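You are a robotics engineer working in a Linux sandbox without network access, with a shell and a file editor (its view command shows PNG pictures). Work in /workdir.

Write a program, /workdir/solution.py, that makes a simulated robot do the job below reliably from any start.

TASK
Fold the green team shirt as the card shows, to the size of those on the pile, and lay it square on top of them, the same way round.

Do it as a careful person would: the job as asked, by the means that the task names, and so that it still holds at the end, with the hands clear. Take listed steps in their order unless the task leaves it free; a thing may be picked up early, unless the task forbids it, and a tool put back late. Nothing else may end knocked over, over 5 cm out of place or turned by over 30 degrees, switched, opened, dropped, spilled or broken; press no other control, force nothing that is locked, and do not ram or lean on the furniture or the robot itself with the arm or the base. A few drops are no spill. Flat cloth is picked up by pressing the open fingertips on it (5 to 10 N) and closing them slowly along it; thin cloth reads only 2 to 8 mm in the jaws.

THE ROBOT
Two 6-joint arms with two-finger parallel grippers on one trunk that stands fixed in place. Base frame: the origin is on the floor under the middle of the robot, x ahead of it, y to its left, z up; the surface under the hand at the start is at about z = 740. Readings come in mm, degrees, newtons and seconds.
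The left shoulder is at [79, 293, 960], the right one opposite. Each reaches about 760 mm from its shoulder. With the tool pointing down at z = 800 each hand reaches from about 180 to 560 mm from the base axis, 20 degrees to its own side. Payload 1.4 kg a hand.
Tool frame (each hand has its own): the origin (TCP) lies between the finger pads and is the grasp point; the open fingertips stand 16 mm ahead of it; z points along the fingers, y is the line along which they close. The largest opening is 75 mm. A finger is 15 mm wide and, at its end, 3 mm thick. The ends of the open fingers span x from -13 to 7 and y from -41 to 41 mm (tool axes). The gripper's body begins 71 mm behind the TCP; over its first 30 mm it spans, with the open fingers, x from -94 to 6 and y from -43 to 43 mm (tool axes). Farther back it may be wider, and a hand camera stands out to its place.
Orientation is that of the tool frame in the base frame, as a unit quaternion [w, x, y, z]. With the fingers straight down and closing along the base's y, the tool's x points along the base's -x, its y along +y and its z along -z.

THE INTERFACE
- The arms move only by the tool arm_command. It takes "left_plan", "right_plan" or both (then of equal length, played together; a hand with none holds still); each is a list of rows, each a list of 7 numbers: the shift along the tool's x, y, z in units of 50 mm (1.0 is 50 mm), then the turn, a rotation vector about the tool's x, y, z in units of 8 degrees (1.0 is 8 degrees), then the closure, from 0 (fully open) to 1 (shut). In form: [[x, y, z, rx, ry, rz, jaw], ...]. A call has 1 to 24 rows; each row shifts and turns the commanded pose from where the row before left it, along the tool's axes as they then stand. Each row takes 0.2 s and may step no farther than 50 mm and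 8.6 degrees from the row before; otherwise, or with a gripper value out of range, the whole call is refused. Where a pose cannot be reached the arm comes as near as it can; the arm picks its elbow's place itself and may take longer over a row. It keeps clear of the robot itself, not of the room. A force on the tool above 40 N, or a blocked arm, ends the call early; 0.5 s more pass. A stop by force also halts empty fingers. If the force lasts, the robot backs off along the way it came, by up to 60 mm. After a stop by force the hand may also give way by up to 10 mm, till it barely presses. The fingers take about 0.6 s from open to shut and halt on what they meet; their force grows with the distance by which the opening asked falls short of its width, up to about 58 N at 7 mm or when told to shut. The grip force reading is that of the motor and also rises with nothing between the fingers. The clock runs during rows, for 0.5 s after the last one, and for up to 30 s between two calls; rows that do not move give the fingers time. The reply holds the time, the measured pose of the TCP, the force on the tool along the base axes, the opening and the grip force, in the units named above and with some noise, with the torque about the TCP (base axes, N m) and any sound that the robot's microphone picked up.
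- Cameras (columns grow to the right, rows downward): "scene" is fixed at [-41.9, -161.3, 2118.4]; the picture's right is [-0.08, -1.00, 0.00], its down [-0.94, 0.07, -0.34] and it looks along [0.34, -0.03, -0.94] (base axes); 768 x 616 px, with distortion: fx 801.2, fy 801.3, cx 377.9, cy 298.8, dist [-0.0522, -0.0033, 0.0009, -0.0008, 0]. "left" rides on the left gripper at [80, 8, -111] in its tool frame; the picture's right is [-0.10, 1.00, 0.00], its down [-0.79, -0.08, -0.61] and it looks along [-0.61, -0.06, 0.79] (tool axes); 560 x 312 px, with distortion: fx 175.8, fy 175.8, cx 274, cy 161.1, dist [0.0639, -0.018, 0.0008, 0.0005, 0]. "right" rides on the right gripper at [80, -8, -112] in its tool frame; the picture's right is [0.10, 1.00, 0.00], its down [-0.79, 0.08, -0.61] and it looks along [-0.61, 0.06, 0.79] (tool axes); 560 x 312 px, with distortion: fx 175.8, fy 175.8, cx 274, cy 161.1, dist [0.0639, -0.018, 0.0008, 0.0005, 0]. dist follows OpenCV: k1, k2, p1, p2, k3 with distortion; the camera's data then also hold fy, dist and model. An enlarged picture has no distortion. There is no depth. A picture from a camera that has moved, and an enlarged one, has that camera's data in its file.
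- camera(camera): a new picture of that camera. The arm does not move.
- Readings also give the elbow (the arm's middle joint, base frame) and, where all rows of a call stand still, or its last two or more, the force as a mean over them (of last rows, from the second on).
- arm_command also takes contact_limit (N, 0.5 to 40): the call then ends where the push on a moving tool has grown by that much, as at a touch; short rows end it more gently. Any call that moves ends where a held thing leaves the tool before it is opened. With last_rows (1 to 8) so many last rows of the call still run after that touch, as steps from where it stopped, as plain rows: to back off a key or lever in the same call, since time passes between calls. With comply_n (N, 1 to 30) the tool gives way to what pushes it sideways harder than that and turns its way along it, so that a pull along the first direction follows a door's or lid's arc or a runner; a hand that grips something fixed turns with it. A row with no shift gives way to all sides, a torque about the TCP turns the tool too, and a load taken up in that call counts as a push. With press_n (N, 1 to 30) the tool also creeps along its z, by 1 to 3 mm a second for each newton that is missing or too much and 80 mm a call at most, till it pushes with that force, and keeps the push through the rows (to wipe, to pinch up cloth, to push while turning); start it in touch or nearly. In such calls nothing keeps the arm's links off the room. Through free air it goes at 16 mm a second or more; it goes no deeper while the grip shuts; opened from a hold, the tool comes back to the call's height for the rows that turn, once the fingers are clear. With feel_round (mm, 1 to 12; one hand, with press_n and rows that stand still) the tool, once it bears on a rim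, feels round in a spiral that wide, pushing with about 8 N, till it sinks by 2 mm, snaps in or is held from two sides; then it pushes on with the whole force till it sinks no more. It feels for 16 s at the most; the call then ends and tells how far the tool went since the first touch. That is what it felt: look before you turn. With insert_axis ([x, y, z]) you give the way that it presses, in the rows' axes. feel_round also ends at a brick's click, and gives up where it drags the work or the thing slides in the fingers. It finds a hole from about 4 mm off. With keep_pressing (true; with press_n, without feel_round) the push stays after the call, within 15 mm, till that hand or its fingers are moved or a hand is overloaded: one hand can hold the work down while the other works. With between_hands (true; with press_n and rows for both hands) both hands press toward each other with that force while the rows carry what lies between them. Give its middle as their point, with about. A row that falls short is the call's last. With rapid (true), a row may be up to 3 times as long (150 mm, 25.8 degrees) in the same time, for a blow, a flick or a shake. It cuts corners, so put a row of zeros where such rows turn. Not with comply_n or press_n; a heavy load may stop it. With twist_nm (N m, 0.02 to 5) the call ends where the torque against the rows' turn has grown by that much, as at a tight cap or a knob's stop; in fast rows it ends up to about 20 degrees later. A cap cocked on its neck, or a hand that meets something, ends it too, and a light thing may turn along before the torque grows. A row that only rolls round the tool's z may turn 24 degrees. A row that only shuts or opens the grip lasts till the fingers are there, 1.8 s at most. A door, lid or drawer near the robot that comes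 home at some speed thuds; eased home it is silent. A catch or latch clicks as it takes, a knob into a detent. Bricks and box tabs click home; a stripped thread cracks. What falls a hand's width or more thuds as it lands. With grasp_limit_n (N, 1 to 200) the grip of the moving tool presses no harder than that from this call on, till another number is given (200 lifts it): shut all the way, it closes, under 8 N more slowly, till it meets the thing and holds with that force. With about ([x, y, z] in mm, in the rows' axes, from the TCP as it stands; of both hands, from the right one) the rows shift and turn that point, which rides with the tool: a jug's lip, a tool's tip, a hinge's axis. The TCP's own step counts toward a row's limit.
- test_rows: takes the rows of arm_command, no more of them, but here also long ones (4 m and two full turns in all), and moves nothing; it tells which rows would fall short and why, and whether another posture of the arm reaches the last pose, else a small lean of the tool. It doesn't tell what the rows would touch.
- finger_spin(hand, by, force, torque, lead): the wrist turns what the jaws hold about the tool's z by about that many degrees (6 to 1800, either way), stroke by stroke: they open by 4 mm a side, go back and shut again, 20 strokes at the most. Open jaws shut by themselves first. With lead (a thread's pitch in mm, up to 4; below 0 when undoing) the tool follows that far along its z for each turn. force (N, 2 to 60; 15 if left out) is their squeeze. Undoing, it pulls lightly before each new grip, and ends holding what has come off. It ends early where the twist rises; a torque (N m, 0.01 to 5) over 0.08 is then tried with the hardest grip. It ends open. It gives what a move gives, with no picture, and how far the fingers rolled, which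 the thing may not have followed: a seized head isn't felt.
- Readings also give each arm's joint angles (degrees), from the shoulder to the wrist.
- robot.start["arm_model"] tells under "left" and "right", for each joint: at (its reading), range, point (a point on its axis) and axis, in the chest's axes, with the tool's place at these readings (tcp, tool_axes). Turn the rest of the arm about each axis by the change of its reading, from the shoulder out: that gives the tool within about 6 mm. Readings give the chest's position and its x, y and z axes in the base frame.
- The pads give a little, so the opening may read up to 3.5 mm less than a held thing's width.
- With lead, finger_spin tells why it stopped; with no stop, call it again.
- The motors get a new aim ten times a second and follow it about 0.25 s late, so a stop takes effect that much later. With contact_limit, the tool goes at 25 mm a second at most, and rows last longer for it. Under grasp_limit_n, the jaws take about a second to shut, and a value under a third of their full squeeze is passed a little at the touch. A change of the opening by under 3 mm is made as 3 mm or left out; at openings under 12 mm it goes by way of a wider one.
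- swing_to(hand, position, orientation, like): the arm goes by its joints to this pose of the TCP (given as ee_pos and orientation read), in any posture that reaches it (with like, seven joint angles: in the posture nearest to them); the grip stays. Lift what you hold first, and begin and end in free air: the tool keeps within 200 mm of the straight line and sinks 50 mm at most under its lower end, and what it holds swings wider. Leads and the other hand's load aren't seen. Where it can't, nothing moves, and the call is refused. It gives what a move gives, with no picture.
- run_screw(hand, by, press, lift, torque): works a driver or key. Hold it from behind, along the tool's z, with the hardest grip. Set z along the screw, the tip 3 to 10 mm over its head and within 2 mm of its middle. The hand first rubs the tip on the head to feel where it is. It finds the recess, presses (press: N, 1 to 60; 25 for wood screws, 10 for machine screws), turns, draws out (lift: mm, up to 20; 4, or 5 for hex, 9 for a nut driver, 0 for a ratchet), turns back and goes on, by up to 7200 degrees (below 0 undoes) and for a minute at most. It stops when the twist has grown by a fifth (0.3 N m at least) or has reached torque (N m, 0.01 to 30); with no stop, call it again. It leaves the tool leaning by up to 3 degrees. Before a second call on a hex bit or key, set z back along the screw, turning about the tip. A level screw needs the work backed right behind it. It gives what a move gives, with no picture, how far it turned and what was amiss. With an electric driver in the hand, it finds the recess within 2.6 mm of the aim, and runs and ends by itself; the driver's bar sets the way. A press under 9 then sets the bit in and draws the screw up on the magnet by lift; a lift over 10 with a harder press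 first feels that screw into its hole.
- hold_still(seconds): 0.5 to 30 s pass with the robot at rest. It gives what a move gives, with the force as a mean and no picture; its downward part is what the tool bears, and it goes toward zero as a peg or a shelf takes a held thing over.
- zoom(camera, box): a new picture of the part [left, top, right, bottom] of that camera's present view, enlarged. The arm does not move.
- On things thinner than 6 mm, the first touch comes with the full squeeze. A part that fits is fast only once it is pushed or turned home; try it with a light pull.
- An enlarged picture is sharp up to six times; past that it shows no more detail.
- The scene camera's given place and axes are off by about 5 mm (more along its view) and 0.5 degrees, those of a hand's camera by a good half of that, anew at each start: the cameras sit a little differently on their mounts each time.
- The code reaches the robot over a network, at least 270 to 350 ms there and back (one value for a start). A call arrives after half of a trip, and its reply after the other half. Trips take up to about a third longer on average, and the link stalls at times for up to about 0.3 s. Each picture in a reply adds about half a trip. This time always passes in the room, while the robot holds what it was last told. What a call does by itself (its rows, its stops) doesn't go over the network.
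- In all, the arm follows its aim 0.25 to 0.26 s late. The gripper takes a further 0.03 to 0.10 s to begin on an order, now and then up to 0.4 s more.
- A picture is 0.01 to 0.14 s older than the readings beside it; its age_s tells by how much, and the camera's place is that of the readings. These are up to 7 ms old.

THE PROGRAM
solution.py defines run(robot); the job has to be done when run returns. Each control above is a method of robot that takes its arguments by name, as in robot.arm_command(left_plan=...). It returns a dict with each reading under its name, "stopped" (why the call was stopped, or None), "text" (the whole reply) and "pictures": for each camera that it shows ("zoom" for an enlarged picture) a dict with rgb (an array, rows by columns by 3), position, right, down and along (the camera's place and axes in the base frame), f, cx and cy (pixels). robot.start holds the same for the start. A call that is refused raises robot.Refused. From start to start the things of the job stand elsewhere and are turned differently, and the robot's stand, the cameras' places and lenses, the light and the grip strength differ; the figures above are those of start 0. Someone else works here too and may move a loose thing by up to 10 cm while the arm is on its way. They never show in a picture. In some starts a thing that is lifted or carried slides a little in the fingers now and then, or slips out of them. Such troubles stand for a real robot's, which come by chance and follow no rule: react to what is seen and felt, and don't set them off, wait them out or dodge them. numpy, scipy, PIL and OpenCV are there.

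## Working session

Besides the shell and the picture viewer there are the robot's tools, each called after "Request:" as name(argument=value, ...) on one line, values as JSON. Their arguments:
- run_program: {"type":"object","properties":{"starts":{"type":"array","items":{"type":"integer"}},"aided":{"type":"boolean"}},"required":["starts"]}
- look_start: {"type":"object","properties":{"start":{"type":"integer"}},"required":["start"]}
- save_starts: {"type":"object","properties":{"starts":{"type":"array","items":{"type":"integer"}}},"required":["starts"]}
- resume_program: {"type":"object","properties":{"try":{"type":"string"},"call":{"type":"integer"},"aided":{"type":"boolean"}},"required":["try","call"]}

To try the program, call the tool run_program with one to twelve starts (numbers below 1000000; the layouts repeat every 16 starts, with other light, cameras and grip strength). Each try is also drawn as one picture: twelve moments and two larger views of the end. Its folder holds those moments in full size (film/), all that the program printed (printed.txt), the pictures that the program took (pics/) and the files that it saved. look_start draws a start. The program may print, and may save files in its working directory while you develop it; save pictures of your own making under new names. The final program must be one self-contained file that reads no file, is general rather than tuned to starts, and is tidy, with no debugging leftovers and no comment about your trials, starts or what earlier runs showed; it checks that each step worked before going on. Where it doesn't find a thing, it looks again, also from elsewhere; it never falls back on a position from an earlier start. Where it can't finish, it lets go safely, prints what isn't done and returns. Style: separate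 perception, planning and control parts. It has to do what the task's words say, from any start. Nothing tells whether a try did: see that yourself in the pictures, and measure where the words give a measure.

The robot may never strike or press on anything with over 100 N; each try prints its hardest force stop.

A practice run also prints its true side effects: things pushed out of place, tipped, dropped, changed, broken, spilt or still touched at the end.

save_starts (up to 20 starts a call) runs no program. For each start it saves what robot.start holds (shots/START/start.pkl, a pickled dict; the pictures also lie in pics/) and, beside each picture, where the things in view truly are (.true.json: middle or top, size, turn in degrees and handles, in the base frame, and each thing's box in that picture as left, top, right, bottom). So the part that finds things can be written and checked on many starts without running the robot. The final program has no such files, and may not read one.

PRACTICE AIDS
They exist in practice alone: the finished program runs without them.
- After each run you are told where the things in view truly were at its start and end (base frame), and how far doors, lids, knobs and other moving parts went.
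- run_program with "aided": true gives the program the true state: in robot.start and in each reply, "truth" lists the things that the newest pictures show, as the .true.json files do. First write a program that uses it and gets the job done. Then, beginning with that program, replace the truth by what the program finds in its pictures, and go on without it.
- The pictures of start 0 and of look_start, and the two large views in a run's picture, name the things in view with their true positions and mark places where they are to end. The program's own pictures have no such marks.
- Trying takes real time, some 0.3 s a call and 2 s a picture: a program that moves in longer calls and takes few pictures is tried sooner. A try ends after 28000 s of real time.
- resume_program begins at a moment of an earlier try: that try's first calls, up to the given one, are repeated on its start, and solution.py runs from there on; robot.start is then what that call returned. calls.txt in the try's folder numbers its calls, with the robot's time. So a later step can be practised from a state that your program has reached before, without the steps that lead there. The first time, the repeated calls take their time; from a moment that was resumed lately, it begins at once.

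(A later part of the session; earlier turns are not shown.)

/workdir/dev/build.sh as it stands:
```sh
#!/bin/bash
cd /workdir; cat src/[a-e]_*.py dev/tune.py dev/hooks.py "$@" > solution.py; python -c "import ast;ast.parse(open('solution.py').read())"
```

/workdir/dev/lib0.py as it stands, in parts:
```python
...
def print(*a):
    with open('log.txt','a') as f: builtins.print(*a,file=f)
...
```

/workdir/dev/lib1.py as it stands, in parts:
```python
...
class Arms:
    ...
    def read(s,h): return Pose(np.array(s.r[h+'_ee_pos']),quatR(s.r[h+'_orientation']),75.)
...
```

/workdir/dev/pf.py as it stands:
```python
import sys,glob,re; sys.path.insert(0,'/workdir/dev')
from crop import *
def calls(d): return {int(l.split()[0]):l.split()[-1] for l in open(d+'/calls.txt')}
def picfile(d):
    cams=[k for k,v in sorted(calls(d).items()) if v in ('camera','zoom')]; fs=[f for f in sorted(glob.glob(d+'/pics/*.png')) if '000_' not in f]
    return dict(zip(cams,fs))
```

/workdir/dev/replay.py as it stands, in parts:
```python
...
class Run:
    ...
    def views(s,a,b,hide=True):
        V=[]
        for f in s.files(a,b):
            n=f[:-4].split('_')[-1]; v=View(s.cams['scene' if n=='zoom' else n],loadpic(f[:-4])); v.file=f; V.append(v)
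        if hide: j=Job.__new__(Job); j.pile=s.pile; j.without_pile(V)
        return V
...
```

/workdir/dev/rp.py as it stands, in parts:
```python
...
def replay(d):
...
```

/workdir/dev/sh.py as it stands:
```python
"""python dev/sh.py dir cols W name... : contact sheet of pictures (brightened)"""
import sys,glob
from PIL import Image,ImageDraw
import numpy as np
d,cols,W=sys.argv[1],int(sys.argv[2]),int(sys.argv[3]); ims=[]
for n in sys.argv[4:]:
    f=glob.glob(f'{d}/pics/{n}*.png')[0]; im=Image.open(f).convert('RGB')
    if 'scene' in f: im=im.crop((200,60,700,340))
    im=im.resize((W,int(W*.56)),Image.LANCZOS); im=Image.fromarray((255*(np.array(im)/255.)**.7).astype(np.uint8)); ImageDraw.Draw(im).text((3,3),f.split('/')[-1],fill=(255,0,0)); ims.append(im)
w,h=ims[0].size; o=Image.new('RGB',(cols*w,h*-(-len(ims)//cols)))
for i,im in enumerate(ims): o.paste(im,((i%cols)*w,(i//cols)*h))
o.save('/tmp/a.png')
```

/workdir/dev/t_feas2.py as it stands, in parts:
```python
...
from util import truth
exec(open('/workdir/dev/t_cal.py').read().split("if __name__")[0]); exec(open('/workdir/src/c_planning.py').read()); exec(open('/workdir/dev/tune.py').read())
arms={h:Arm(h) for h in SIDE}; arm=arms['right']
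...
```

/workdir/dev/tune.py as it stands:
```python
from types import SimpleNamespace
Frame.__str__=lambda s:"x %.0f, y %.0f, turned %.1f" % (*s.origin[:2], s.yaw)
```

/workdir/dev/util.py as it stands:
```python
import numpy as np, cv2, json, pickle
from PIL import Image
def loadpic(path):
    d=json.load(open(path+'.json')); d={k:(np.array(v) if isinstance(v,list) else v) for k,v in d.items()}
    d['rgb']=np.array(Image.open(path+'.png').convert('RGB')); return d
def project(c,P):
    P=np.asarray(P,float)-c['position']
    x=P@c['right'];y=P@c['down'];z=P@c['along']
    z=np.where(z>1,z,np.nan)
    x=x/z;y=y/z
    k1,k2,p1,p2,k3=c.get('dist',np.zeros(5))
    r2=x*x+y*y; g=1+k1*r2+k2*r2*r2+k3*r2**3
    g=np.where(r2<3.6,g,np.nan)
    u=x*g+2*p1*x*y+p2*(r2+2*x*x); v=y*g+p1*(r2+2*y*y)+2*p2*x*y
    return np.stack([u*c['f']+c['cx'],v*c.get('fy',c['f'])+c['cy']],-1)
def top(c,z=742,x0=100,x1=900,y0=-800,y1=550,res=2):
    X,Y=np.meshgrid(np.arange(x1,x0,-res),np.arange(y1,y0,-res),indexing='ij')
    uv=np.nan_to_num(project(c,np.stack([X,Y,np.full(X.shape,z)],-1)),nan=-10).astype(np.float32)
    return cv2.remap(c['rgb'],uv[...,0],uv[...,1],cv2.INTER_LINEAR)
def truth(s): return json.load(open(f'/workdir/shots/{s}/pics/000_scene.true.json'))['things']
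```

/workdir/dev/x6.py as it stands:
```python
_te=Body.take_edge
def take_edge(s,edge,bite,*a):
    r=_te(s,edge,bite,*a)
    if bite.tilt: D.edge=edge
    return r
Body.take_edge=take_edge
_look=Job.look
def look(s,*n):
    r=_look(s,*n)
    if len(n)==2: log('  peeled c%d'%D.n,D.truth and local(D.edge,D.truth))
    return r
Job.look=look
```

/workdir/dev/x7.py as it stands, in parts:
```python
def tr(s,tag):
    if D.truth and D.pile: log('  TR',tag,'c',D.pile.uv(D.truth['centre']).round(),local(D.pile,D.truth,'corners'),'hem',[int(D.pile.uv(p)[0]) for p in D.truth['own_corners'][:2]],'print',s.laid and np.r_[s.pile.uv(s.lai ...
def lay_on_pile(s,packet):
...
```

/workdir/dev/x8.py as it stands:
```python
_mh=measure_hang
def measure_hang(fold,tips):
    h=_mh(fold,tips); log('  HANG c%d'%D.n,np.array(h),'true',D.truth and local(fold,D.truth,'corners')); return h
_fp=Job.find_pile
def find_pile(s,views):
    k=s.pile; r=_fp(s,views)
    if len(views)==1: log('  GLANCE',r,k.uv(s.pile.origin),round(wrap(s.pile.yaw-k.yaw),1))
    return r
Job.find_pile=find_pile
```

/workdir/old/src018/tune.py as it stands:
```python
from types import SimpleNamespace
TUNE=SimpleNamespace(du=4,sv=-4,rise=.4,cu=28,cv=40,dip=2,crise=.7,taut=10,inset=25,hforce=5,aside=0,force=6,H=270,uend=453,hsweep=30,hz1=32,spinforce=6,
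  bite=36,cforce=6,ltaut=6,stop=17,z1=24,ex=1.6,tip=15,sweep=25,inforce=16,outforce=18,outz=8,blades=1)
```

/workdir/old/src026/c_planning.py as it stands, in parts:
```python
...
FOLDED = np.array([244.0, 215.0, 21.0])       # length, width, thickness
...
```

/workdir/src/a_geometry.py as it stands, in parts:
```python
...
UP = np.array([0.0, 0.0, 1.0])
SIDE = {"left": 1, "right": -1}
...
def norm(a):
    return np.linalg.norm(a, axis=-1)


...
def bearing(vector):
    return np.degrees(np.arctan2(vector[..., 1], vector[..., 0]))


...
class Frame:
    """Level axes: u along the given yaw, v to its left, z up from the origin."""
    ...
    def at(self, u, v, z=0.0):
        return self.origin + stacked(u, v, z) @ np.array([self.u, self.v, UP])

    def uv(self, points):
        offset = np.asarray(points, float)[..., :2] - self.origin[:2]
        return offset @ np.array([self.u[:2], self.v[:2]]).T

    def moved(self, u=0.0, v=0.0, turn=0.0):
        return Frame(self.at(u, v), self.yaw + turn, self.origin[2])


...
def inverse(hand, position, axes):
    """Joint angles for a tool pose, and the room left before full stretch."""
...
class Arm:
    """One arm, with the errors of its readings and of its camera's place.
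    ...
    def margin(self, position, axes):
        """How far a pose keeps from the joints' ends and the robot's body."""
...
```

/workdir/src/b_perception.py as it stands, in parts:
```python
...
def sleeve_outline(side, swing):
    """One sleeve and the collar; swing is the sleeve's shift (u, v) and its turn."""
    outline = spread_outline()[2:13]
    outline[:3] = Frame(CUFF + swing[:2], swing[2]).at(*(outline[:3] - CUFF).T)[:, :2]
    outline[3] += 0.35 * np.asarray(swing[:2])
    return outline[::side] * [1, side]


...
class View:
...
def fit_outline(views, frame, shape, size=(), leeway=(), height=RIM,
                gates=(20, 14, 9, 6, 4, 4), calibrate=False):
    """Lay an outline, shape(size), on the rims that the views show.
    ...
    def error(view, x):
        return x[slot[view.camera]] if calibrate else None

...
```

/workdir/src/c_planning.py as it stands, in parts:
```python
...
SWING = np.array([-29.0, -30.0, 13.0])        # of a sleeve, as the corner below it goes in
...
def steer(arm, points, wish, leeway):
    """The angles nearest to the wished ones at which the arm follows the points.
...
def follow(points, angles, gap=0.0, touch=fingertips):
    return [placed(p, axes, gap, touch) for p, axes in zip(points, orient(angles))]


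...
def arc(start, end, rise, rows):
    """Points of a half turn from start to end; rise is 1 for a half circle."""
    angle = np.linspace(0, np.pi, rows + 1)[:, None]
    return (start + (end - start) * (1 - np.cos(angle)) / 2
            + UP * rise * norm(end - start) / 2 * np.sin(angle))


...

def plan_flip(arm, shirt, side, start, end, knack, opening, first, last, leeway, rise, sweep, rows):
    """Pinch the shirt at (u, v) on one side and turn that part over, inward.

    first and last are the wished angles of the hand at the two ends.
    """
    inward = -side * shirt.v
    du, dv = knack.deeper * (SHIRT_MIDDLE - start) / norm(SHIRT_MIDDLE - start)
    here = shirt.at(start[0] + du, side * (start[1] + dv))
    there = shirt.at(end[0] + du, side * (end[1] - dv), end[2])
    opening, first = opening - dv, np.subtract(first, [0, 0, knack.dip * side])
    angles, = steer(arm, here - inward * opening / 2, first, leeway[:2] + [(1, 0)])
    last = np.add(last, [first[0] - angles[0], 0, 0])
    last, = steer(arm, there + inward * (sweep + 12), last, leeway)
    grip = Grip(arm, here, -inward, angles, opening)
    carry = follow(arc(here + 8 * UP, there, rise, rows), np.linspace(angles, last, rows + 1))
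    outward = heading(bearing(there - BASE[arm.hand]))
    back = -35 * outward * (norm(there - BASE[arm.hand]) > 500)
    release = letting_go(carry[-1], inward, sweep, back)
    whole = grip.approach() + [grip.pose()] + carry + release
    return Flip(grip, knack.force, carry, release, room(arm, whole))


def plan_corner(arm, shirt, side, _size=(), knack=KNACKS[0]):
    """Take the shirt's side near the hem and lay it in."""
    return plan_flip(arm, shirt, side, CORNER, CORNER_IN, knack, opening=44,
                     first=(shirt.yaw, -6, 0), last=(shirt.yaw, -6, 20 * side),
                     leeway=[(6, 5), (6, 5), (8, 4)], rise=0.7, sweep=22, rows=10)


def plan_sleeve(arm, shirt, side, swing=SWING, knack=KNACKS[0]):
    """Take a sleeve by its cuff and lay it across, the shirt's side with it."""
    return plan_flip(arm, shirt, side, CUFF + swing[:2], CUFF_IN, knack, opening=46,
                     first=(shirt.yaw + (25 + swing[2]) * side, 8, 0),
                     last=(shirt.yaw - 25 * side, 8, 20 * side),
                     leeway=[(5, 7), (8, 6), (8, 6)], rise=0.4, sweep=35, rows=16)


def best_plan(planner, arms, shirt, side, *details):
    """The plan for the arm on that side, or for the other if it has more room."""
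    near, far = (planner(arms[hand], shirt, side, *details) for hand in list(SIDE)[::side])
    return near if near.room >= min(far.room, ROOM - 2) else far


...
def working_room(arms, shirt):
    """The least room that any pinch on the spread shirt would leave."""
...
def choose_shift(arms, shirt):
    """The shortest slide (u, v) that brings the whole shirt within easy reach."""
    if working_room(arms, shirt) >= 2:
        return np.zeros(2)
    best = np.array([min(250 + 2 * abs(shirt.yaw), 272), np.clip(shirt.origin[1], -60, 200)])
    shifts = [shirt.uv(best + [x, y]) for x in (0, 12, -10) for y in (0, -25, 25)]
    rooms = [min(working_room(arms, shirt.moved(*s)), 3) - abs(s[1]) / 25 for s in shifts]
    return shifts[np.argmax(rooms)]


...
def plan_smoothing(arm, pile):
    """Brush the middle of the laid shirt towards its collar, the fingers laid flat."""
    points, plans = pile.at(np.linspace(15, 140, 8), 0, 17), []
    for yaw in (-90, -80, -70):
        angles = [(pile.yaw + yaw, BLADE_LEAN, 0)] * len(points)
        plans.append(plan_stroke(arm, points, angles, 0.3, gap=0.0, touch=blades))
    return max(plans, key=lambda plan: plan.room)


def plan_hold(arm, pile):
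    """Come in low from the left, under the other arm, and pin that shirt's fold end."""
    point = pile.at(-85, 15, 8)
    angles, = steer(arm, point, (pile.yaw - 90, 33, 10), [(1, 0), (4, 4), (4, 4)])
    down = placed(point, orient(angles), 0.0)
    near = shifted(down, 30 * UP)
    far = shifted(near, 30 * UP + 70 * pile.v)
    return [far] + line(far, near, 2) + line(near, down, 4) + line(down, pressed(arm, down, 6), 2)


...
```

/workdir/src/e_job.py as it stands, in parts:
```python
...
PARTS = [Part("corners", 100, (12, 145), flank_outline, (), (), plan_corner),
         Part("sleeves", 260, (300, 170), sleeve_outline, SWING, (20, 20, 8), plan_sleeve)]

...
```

Request:
resume_program(try="034_start426", call=147, aided=true)

```text
start 426: the program ran to its end; ended at 332 s after 22 calls; force stops 0; side effects: uniforme pile was pushed out of place; picture: runs/036_start426/film.png
truly, at the start (base frame, mm): green team shirt middle [519.0, 63.0, 742.0], its own corners (two of the hem, then the upper outer ends) [[314.0, -179.0, 742.0], [221.0, 173.0, 743.0], [571.0, 361.0, 743.0], [712.0, -170.0, 743.0]], the middle of its top edge [735.0, 121.0, 742.0], 100% lying open; folded team shirt middle [361.0, -353.0, 792.0], turned -88.0 degrees; folded team shirt middle [368.0, -358.0, 771.0], turned -87.0 degrees; folded team shirt middle [370.0, -354.0, 750.0], turned -90.0 degrees
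truly, at the end (base frame, mm): green team shirt middle [387.0, -210.0, 814.0], its own corners (two of the hem, then the upper outer ends) [[498.0, -192.0, 815.0], [491.0, -239.0, 812.0], [411.0, -192.0, 813.0], [399.0, -247.0, 812.0]], the middle of its top edge [504.0, -206.0, 821.0], 27% lying open; folded team shirt middle [386.0, -208.0, 792.0], turned -90.0 degrees; folded team shirt middle [391.0, -214.0, 771.0], turned -89.0 degrees; folded team shirt middle [394.0, -210.0, 750.0], turned -91.0 degrees; folding card middle [669.0, -513.0, 873.0], turned -91.0 degrees
z30 print (array([16., -1.]), 0, 32) [[-99,107,18],[-104,-108,29],[101,-105,10],[109,99,3],[118,2,19]] top 34
z23 print (array([15., -0.]), 2, 29) [[-99,106,18],[-101,-106,32],[102,-105,10],[109,99,2],[118,2,19]] top 37
```

Request:
resume_program(try="034_start414", call=132, aided=true)

```text
start 414: the program ran to its end; ended at 316 s after 24 calls; force stops 0; side effects: uniforme pile was pushed out of place; picture: runs/037_start414/film.png
truly, at the start (base frame, mm): green team shirt middle [530.0, 168.0, 742.0], its own corners (two of the hem, then the upper outer ends) [[302.0, -53.0, 742.0], [245.0, 307.0, 743.0], [613.0, 458.0, 743.0], [698.0, -84.0, 743.0]], the middle of its top edge [751.0, 202.0, 742.0], 100% lying open; folded team shirt middle [439.0, -268.0, 792.0], turned -96.0 degrees; folded team shirt middle [441.0, -278.0, 771.0], turned -95.0 degrees; folded team shirt middle [447.0, -275.0, 750.0], turned -97.0 degrees
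truly, at the end (base frame, mm): green team shirt middle [363.0, -168.0, 814.0], its own corners (two of the hem, then the upper outer ends) [[478.0, -160.0, 814.0], [465.0, -216.0, 817.0], [379.0, -146.0, 815.0], [370.0, -194.0, 813.0]], the middle of its top edge [480.0, -179.0, 818.0], 28% lying open; folded team shirt middle [364.0, -173.0, 792.0], turned -96.0 degrees; folded team shirt middle [366.0, -184.0, 771.0], turned -95.0 degrees; folded team shirt middle [372.0, -181.0, 750.0], turned -98.0 degrees; folding card middle [732.0, -398.0, 873.0], turned -83.0 degrees
z30 print (array([6., 8.]), 2, 29) [[-106,-112,19],[97,-102,21],[129,79,8],[-98,115,20],[113,5,20]] top 33
z23 print (array([6., 7.]), 1, 28) [[-106,-113,19],[97,-103,20],[107,104,8],[-97,114,21],[116,6,16]] top 31
```

```bash
cd /workdir; cat > /tmp/t.py <<'E'
exec(open('/workdir/dev/replay.py').read())
R=Run('/workdir/runs/034_start412'); shirt=Frame((256,33),-1.6)
def ang(R): e=Rotation.from_matrix(R*[-1,1,-1]).as_euler('ZXY',degrees=True); return np.round([e[0],-e[2],e[1]])
print(R.arms['left'].error)
for sw in (SWING,np.array([-50.3,-31,31])):
  for h in SIDE:
    p=plan_sleeve(R.arms[h],shirt,1,sw); print(h,sw,p.room)
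arm=R.arms['left']; p=plan_sleeve(arm,shirt,1,np.array([-50.3,-31,31]))
for q in p.carry[::2]+p.release:
    j,sl=inverse('left',q.position-arm.error[6:9],q.axes); print(q.position.round(),ang(q.axes),(j-arm.error[:6]).round(),round(sl),round(arm.margin(q.position,q.axes)))
E
python /tmp/t.py; grep -h "fit 3 views" runs/034_start4*/log.txt | grep -o "size \[ *-[^]]*\]" | tr '\n' ' '; grep -h "room=-" runs/034_start4*/log.txt | cut -c1-120; python dev/sh.py runs/034_start412 4 440 $(ls runs/034_start412/pics | grep png | cut -c1-3 | awk '$1>=62 && $1<=102' | head -16)
```

```text
[-0.7 -0.3 -0.2 -4.4 -0.4  3.3 -8.6 -0.4 -0.2  2.5  5.  -4.8]
left [-29. -30.  13.] 3.0793480923054326
right [-29. -30.  13.] -34.50893930128336
left [-50.3 -31.   31. ] -8.370644192015334
right [-50.3 -31.   31. ] -18.94855941822895
[572. 228. 765.] [54.  8. -2.] [ -5.  73.  38.  68.   6. -63.] 11 7
[575. 219. 782.] [43. 12.  1.] [ -8.  75.  29.  74.  10. -54.] 4 3
[580. 194. 798.] [32. 16.  4.] [-12.  80.  16.  79.  14. -46.] -2 -1
[586. 159. 810.] [20. 20.  6.] [-17.  79.  16.  77.  17. -38.] -7 -5
[594. 118. 817.] [ 9. 24.  9.] [-22.  79.  16.  73.  20. -30.] -12 -8
[601.  78. 817.] [-2. 28. 12.] [-26.  79.  16.  67.  21. -20.] -12 -8
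[606.  45. 810.] [-14.  32.  15.] [-29.  81.  16.  59.  21. -10.] -4 -3
[609.  23. 798.] [-25.  36.  17.] [-31.  72.  40.  37.  18.   2.] 13 9
[609.  16. 782.] [-37.  40.  20.] [-30.  65.  59.  17.  12.  14.] 40 23
[605.  11. 784.] [-37.  40.  20.] [-31.  65.  60.  18.  12.  14.] 40 23
[601.   5. 787.] [-37.  40.  20.] [-32.  65.  60.  18.  13.  13.] 41 23
[601.   5. 787.] [-37.  40.  20.] [-32.  65.  60.  18.  13.  13.] 41 23
[601.  -7. 787.] [-37.  40.  20.] [-33.  66.  56.  20.  14.  12.] 34 21
[600. -18. 787.] [-37.  40.  20.] [-34.  68.  52.  23.  14.  11.] 28 19
[600. -30. 787.] [-37.  40.  20.] [-35.  71.  47.  25.  15.  11.] 21 14
[584. -22. 809.] [-37.  40.  20.] [-35.  63.  57.  23.  15.  10.] 37 22
[569. -14. 832.] [-37.  40.  20.] [-36.  56.  65.  22.  15.  10.] 51 26
size [-50.3 -31.   31. ] size [-29.4 -25.5  13. ] size [-26.5 -26.2  12.8] size [-20.6 -17.8   9.1] size [-35.6 -33.8  16.1] size [-25.1 -21.2  11. ] size [-11.8 -16.    9.1] size [-34.2 -42.9  17.1] size [-27.1 -22.4  12.8] size [-26.3 -24.2  11.2] size [-31.  -35.6  17. ] size [-20.9 -22.1  10.1] size [-26.5 -23.6  11.9] size [-22.1 -19.2   9.3] size [-25.3 -32.   13.6] size [-16.9  -7.7   5.9] size [-26.9 -30.9  14.4] size [-26.2 -21.5  11.9] size [-30.7 -25.9  14.1] size [-17.9  -7.2   6.7] size [-26.4 -34.1  14.9] size [-27.6 -24.5  12.1] size [-26.8 -28.2  13.2] size [-22.2 -18.7  10.3]   c64 t=110.6 rt=448 left n=26 room=-8 at=[584. -16. 851.] [-33.  46.  21.] err=[0. 0. 0.] F=[-8.5, 6.7, -1.4] op=30.2
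  c57 t=103.2 rt=400 left n=26 room=-0 at=[576. 127. 830.] [-25.  23.  28.] err=[ 1.  -0.1 -4. ] F=[10.2, -5.9, -1.3] op
  c80 t=142.6 rt=590 right n=26 room=-1 at=[557.  41. 826.] [ 25.  47. -20.] err=[-1.6 -2.  -4.9] F=[8.2, 6.9, -2.8] op=
```

View /tmp/a.png

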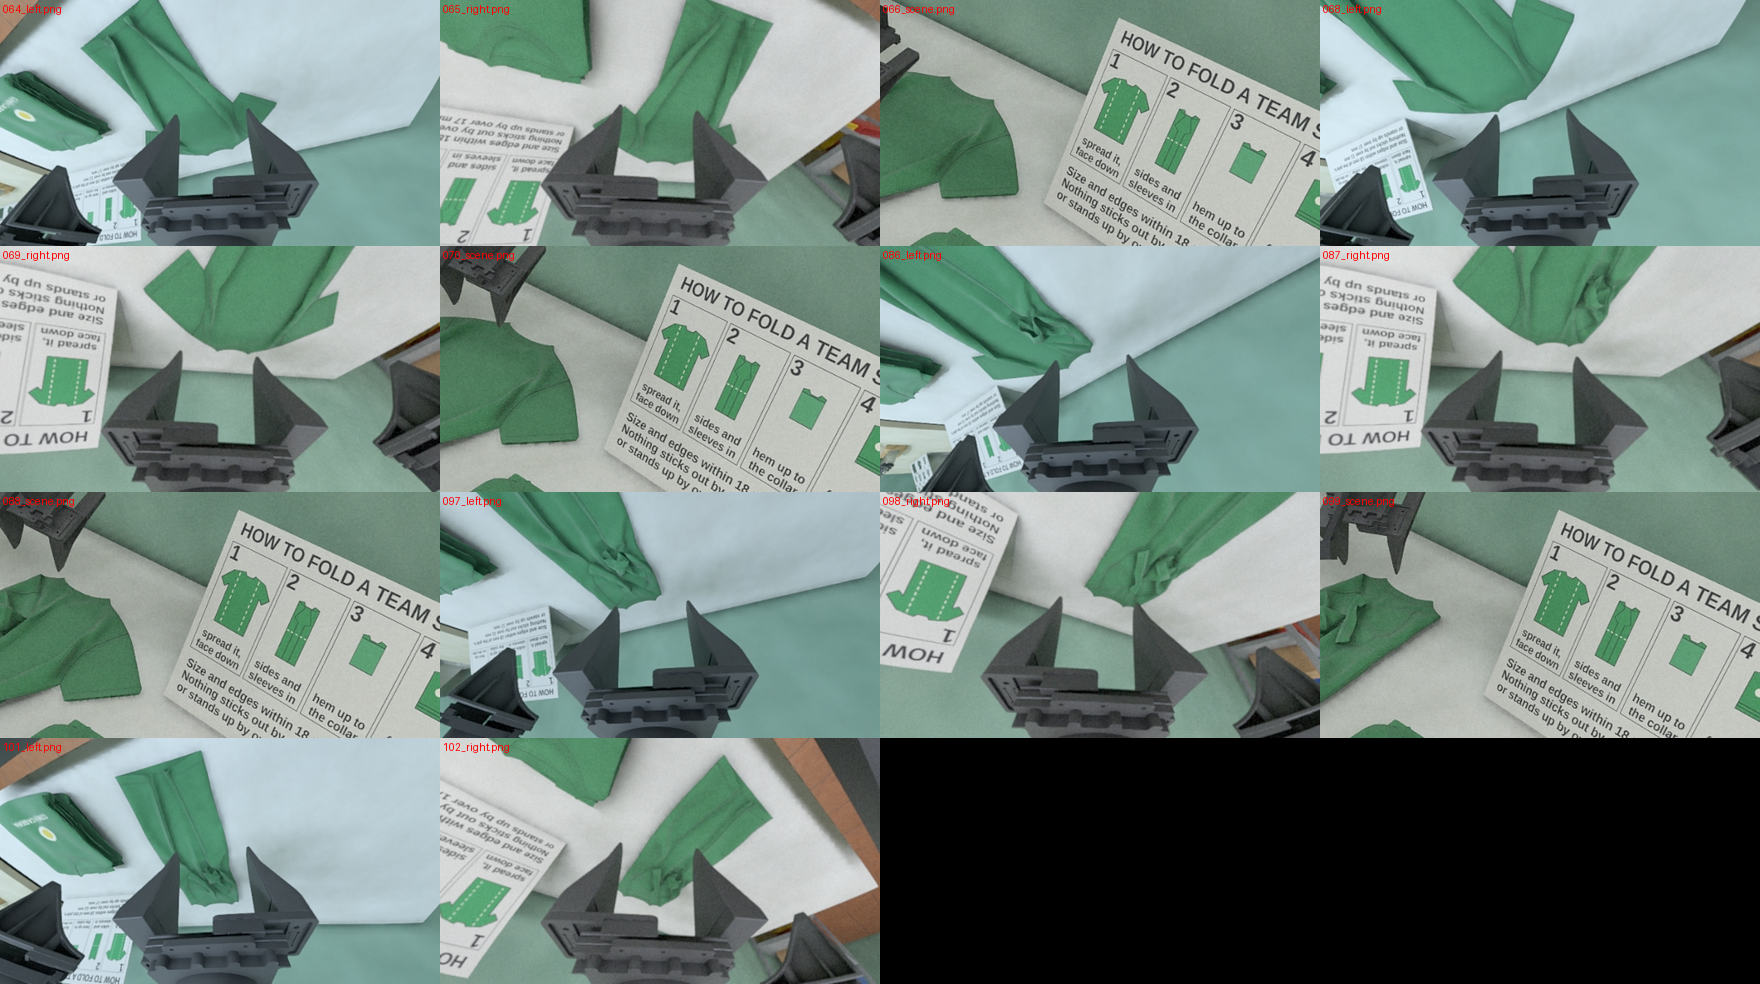

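```bash
cd /workdir; cat > /tmp/t.py <<'E'
exec(open('/workdir/dev/replay.py').read())
from multiprocessing import Pool
def cases(d):
    R=Run(d); lines=R.L.split('\n'); out=[]; last=0
    piles=re.findall(r'    pile x (-?\d+), y (-?\d+), turned (-?[\d.]+)',R.L); x,y,t=map(float,piles[0]); R.pile=Frame((x,y),t,802)
    for l in lines:
        m=re.match(r'  c(\d+) t=',l)
        if m: last=int(m.group(1))
        m=re.match(r'   fit 3 views; from x (-?\d+), y (-?\d+), turned (-?[\d.]+) -> x (-?\d+), y (-?\d+), turned (-?[\d.]+) size \[ *(-[^]]*)\].*true (\[\[.*\]\])',l)
        if m:
            g=list(map(float,m.groups()[:6])); side=1 if not out else -1; T=json.loads(m.group(8)); F=Frame(g[3:5],g[5])
            out.append((d[-3:],side,Frame(g[:2],g[2]),R.views(last,last+3),F.at(*T[2 if side>0 else 3][:2]),F.at(*T[4][:2])))
    return out[:2]
def ev(d):
    res=[]
    for k,side,F,V,corner,neck in cases(d):
        row=[]
        for lee,gates in VAR:
            f=fit_outline(V,F,lambda s:sleeve_outline(side,s),SWING,lee,gates=gates); o=sleeve_outline(1,f.size)[1]*[1,side]
            row.append([*(o-f.frame.uv(corner))*[1,side],*f.size,f.doubt])
        res.append((k,side,np.array(row)))
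    return res
g=(25,20,14,9,6,4,4); VAR=[((20,20,8),g),((12,12,3),g),((8,10,2),g)]
if __name__=='__main__':
    O=sum(Pool(2).map(ev,sorted(glob.glob('/workdir/runs/034_start*')+glob.glob('/workdir/runs/028_start*')+glob.glob('/workdir/runs/027_start*'))),[])
    for k,s,r in O:
        if abs(r[:,:2]).max()>9: print(k,s,*r.round())
    A=np.array([r for _,_,r in O]); print(len(A),'mean',A[...,:2].mean(0).ravel(),'sd',A[...,:2].std(0).ravel(),'max doubt',A[...,5].max(0))
E
OMP_NUM_THREADS=1 python /tmp/t.py
```

```text
368 1 [-15.   1. -28. -28.  15.   2.] [-14.   1. -27. -28.  15.   2.] [-14.   1. -27. -28.  14.   2.]
368 -1 [-18.  10. -27. -25.  13.   2.] [-18.  10. -27. -25.  13.   2.] [-18.  10. -27. -26.  13.   2.]
369 -1 [ -9.  15. -24. -17.   9.   2.] [-10.  15. -26. -18.  10.   2.] [-10.  16. -27. -18.  10.   2.]
370 1 [-19.  -1. -28. -28.  14.   2.] [-19.  -1. -28. -28.  14.   2.] [-19.  -1. -28. -28.  14.   2.]
370 -1 [-18.   9. -24. -31.  11.   2.] [-18.   9. -25. -32.  12.   2.] [-19.   9. -26. -32.  12.   2.]
371 -1 [ -2.  14. -16. -11.   6.   2.] [ -3.  14. -19. -12.   8.   2.] [ -5.  14. -22. -13.   9.   2.]
372 1 [-14.  10. -28. -32.  15.   2.] [-14.  10. -27. -31.  14.   2.] [-14.  10. -27. -31.  14.   2.]
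372 -1 [-15.   1. -26. -18.  12.   2.] [-15.   1. -27. -18.  12.   2.] [-16.   1. -27. -19.  12.   2.]
375 1 [-16.   9. -31. -34.  15.   2.] [-15.   9. -30. -34.  14.   2.] [-15.   9. -30. -34.  13.   2.]
375 -1 [-15.   3. -22. -17.   9.   2.] [-16.   3. -24. -18.  10.   2.] [-16.   2. -27. -18.  11.   2.]
377 -1 [-11.  11. -31. -23.  13.   2.] [-11.  11. -31. -23.  13.   2.] [-11.  11. -31. -23.  13.   2.]
379 1 [-14.   8. -29. -33.  16.   2.] [-14.   8. -28. -33.  15.   2.] [-14.   8. -27. -32.  15.   2.]
379 -1 [-18.   2. -23. -18.   9.   2.] [-18.   2. -25. -19.  10.   2.] [-19.   2. -27. -20.  11.   2.]
380 -1 [ -2.  10. -26. -38.  11.   2.] [ -3.  10. -26. -38.  11.   2.] [ -3.  10. -27. -38.  11.   2.]
381 -1 [ -2.  14. -19. -14.   6.   2.] [ -3.  14. -22. -15.   7.   2.] [ -4.  14. -25. -16.   9.   2.]
382 1 [-12.  -0. -27. -22.  12.   2.] [-12.  -0. -28. -23.  12.   2.] [-12.  -0. -28. -23.  13.   2.]
382 -1 [-18.  13. -29. -28.  14.   2.] [-18.  13. -29. -28.  13.   2.] [-18.  13. -29. -28.  13.   2.]
383 1 [-20.   1. -30. -39.  17.   2.] [-20.   2. -28. -38.  16.   2.] [-19.   2. -27. -38.  16.   2.]
383 -1 [-21.   4. -17. -22.   9.   2.] [-22.   4. -20. -23.  10.   2.] [-24.   4. -22. -23.  11.   2.]
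384 1 [-13.   3. -32. -31.  14.   2.] [-12.   3. -31. -31.  14.   2.] [-12.   3. -30. -31.  14.   2.]
384 -1 [-18.   8. -24. -20.  11.   2.] [-18.   8. -25. -20.  11.   2.] [-18.   8. -26. -21.  11.   2.]
386 1 [-20.   1. -32. -36.  17.   2.] [-19.   1. -30. -35.  16.   2.] [-19.   1. -29. -35.  16.   2.]
386 -1 [-17.   7. -11. -14.   7.   2.] [-20.   8. -15. -15.   9.   2.] [-21.   8. -19. -16.  11.   2.]
389 -1 [ -9.   3. -26. -28.  13.   2.] [ -9.   3. -27. -29.  13.   2.] [ -9.   3. -27. -28.  13.   2.]
390 1 [-13.   2. -30. -38.  18.   2.] [-11.   2. -28. -37.  16.   2.] [-10.   2. -28. -37.  15.   2.]
390 -1 [-12.   8. -25. -20.  10.   2.] [-13.   8. -27. -20.  11.   2.] [-14.   8. -28. -21.  11.   2.]
391 1 [-21.  10. -28. -25.  11.   2.] [-22.   9. -29. -26.  12.   2.] [-22.   9. -30. -26.  12.   2.]
391 -1 [-14.   0. -23. -18.  10.   2.] [-15.   0. -25. -19.  11.   2.] [-15.  -0. -26. -20.  11.   2.]
392 1 [-15.   4. -26. -24.  16.   2.] [-14.   4. -26. -24.  15.   2.] [-13.   3. -25. -25.  15.   2.]
392 -1 [-14.  11. -25. -21.  11.   2.] [-15.  11. -25. -21.  11.   2.] [-15.  11. -26. -22.  12.   2.]
393 -1 [ -9.  12. -18.  -8.   6.   2.] [-10.  12. -21.  -9.   7.   2.] [-12.  13. -23. -10.   8.   2.]
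394 1 [-17.   8. -29. -35.  17.   2.] [-16.   8. -28. -35.  16.   2.] [-16.   8. -27. -35.  15.   2.]
394 -1 [-15.   4. -21. -15.   8.   2.] [-16.   4. -23. -16.  10.   2.] [-17.   4. -25. -17.  10.   2.]
395 1 [-13.   2. -26. -28.  13.   2.] [-13.   2. -26. -28.  13.   2.] [-13.   2. -26. -28.  13.   2.]
395 -1 [-17.   8. -27. -27.  14.   2.] [-17.   8. -27. -27.  14.   2.] [-15.   7. -27. -28.  13.   2.]
398 1 [-13.   9. -24. -22.  11.   2.] [-13.   9. -25. -23.  12.   2.] [-14.   9. -26. -23.  12.   2.]
398 -1 [-15.   6. -27. -27.  13.   2.] [-15.   5. -27. -27.  13.   2.] [-15.   5. -28. -27.  13.   2.]
399 1 [-21.   6. -26. -35.  16.   2.] [-20.   6. -25. -34.  15.   2.] [-19.   6. -25. -34.  14.   2.]
399 -1 [-28.   6. -20. -12.  11.   2.] [-28.   5. -22. -14.  12.   2.] [-28.   5. -23. -15.  13.   2.]
412 1 [-32.   5. -50. -31.  31.   2.] [-16.  -2. -43. -39.  18.   2.] [-13.  -6. -44. -42.  14.   2.]
412 -1 [ -5.  12. -29. -26.  13.   2.] [ -4.  12. -29. -26.  13.   2.] [ -4.  12. -30. -26.  13.   2.]
413 1 [ -5.   9. -27. -26.  13.   2.] [ -5.   9. -27. -26.  13.   1.] [ -6.   9. -27. -26.  13.   1.]
413 -1 [ -9.   3. -21. -18.   9.   2.] [ -9.   3. -22. -19.  10.   2.] [-10.   3. -23. -19.  11.   2.]
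414 1 [-12.  -3. -36. -34.  16.   2.] [-11.  -3. -34. -33.  15.   2.] [-11.  -3. -33. -32.  15.   2.]
414 -1 [-18.  14. -25. -21.  11.   2.] [-18.  14. -26. -22.  11.   2.] [-18.  14. -27. -22.  12.   2.]
415 1 [-23.  16. -12. -16.   9.   2.] [-24.  16. -14. -17.  10.   2.] [-24.  15. -16. -19.  11.   2.]
415 -1 [-18.  -1. -34. -43.  17.   1.] [-18.  -1. -32. -42.  16.   1.] [-18.  -1. -31. -41.  16.   1.]
418 1 [-17.   1. -31. -36.  17.   2.] [-17.   1. -30. -35.  16.   2.] [-16.   2. -28. -34.  16.   2.]
418 -1 [-18.   9. -21. -22.  10.   2.] [-19.   9. -23. -23.  11.   2.] [-19.   9. -24. -23.  12.   2.]
419 -1 [ -3.  13. -22. -19.   9.   2.] [ -4.  13. -24. -20.  10.   2.] [ -4.  13. -26. -21.  11.   2.]
420 1 [-12.   3. -25. -32.  14.   2.] [-12.   3. -25. -32.  13.   2.] [-12.   3. -25. -32.  13.   2.]
420 -1 [-18.  10. -17.  -8.   6.   2.] [-20.   9. -20.  -9.   7.   2.] [-21.   9. -22. -10.   9.   2.]
422 1 [-12.   3. -27. -31.  14.   2.] [-12.   3. -27. -31.  14.   2.] [-12.   3. -26. -31.  14.   2.]
422 -1 [-15.  11. -26. -21.  12.   2.] [-15.  11. -27. -22.  12.   2.] [-15.  11. -27. -22.  12.   2.]
425 -1 [ -8.   9. -18.  -7.   7.   2.] [ -9.   9. -20.  -8.   8.   2.] [-11.   9. -23.  -9.   9.   2.]
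426 1 [-16.   9. -26. -34.  15.   2.] [-16.   9. -26. -34.  15.   2.] [-16.   9. -26. -34.  14.   2.]
426 -1 [-16.   2. -28. -24.  12.   2.] [-16.   2. -28. -25.  12.   2.] [-16.   2. -29. -25.  12.   2.]
427 1 [-12.   3. -27. -28.  13.   2.] [-12.   3. -27. -28.  13.   2.] [-12.   3. -27. -28.  13.   2.]
427 -1 [-16.   8. -22. -19.  10.   2.] [-17.   8. -24. -20.  12.   2.] [-17.   8. -26. -21.  12.   2.]
72 mean [-12.3   6.2 -12.3   6.1 -12.4   6. ] sd [7.2 4.5 6.8 4.6 6.8 4.7] max doubt [2.5 2.4 2.3]
```

```bash
cd /workdir; cat > /tmp/t.py <<'E'
exec(open('/workdir/dev/replay.py').read())
from util import truth
R=Run('/workdir/runs/034_start412'); shirt=Frame((256,33),-1.6)
print(plan_sleeve(R.arms['left'],shirt,1,np.array([-43,-39,18.])).room)
def tf(t):
    o=np.array(t['own_corners'])[:,:2]; o=(o[0]+o[1])/2; return Frame(o,bearing(np.array(t['neck'][:2])-o))
arms={h:Arm(h) for h in SIDE}
def table():
    for k in range(16):
        s=tf(truth(k)[0]); sh=choose_shift(arms,s); m=s.moved(*sh); print(k,sh.round(),round(working_room(arms,s)),[round(best_plan(plan_sleeve,arms,m,x).room) for x in (1,-1)],end=' | ')
    print()
table()
src=open('/workdir/src/c_planning.py').read(); i=src.index('def plan_flip'); j=src.index('def plan_corner')
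exec(src[i:j].replace("carry = follow(arc(here + 8 * UP, there, rise, rows), np.linspace(angles, last, rows + 1))","points = arc(here + 8 * UP, there, rise, rows); carry = follow(points, steer(arm, points, np.linspace(angles, last, rows + 1), [(1, 0), (3, 5), (1, 0)]))"))
table(); print(plan_sleeve(R.arms['left'],shirt,1,np.array([-50,-31,31.])).room)
E
python /tmp/t.py; grep -h "n=26 room" runs/02[78]_start*/log.txt runs/034_start*/log.txt | grep -o "room=[-0-9]*" | sort | uniq -c | tr '\n' ' '
```

```text
3.3040590187669068
0 [0. 0.] 4 [4, 11] | 1 [6. 0.] 2 [11, 10] | 2 [56.  5.] -45 [9, 9] | 3 [0. 0.] 5 [6, 5] | 4 [ 47. -10.] -36 [4, 6] | 5 [53. -4.] -40 [5, 9] | 6 [27.  3.] -15 [7, 5] | 7 [69. -0.] -52 [7, 8] | 8 [-12.   1.] 1 [9, 5] | 9 [0. 0.] 8 [9, 13] | 10 [ 4. -1.] -1 [6, 15] | 11 [51.  6.] -23 [3, 3] | 12 [-21.   0.] 1 [10, 3] | 13 [34. 22.] -10 [8, 12] | 14 [0. 0.] 6 [6, 7] | 15 [50. -0.] -23 [8, 8] | 
0 [0. 0.] 8 [8, 8] | 1 [0. 0.] 8 [8, 9] | 2 [56.  5.] -45 [9, 9] | 3 [0. 0.] 6 [10, 10] | 4 [ 47. -10.] -36 [8, 8] | 5 [53. -4.] -40 [8, 8] | 6 [27.  3.] -15 [8, 9] | 7 [69. -0.] -52 [8, 8] | 8 [-12.   1.] 1 [9, 9] | 9 [0. 0.] 8 [9, 13] | 10 [ 4. -1.] -1 [9, 15] | 11 [41.  6.] -23 [8, 8] | 12 [-21.   0.] 1 [10, 8] | 13 [43. -4.] -10 [9, 11] | 14 [0. 0.] 8 [8, 8] | 15 [40. -0.] -23 [8, 8] | 
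8.1978575015634
      3 room=-0       1 room=-1       1 room=-3       1 room=-4       1 room=-8       5 room=10       4 room=11       4 room=12       3 room=13       4 room=14       2 room=15       1 room=16       2 room=17       2 room=2       4 room=3       4 room=4       7 room=5       2 room=6      11 room=7      11 room=9 
```

```bash
cd /workdir; python - <<'E'
def sub(f,a,b):
    s=open(f).read(); assert s.count(a)==1,a; open(f,'w').write(s.replace(a,b))
P='src/c_planning.py'; J='src/e_job.py'
sub(P,"    carry = follow(arc(here + 8 * UP, there, rise, rows), np.linspace(angles, last, rows + 1))\n",
"""    points, wish = arc(here + 8 * UP, there, rise, rows), np.linspace(angles, last, rows + 1)
    carry = follow(points, steer(arm, points, wish, [(1, 0), (3, 5), (1, 0)]))
""")
sub(P,"""    shifts = [shirt.uv(best + [x, y]) for x in (0, 12, -10) for y in (0, -25, 25)]
    rooms = [min(working_room(arms, shirt.moved(*s)), 3) - abs(s[1]) / 25 for s in shifts]
    return shifts[np.argmax(rooms)]
""","""    shifts = [shirt.uv(best + [x, y]) for x in (0, 12, -10) for y in (0, -25, 25)]
    rooms = [min(working_room(arms, shirt.moved(*s)), 3) - norm(s - shifts[0]) / 25 for s in shifts]
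    return shifts[np.argmax(rooms)]
""")
sub(P,"pile.at(np.linspace(15, 140, 8), 0, 17), []","pile.at(np.linspace(15, 140, 8), 0, FOLDED[2] + 5), []")
sub(P,"pile.at(-85, 15, 8)","pile.at(-85, 0, 8)")
sub(P,"(pile.yaw - 90, 33, 10)","(pile.yaw - 90, 37, 10)")
sub(J,"SWING, (20, 20, 8)","SWING, (12, 12, 3)")
E
cat > /tmp/t.py <<'E'
exec(open('/workdir/dev/replay.py').read())
from util import truth
def tf(t):
    o=np.array(t['own_corners'])[:,:2]; o=(o[0]+o[1])/2; return Frame(o,bearing(np.array(t['neck'][:2])-o))
arms={h:Arm(h) for h in SIDE}
for k in range(16):
    s=tf(truth(k)[0]); sh=choose_shift(arms,s); m=s.moved(*sh); print(k,sh.round(),round(working_room(arms,m)),end=' | ')
E
python /tmp/t.py; echo; awk 'length>100' src/*.py
```

```text
0 [0. 0.] 8 | 1 [0. 0.] 8 | 2 [66.  6.] 4 | 3 [0. 0.] 6 | 4 [ 47. -10.] 6 | 5 [63. -5.] 8 | 6 [37.  4.] 8 | 7 [69. -0.] 8 | 8 [-24.   1.] 7 | 9 [0. 0.] 8 | 10 [ 4. -1.] 3 | 11 [51.  6.] 7 | 12 [-21.   0.] 5 | 13 [43. -4.] 9 | 14 [0. 0.] 8 | 15 [50. -0.] 3 | 
```

```bash
cd /workdir; dev/build.sh dev/x6.py dev/x8.py; python dev/sim.py 0 2 5 6 8 11 15 2>&1 | sort | uniq -c; grep -c margin /tmp/dry/log.txt; cat src/[a-e]_*.py > solution.py; python -c "import solution"; cp solution.py old/solution038.py
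```

```text
      7 The shirt lies folded on the pile.
0
```

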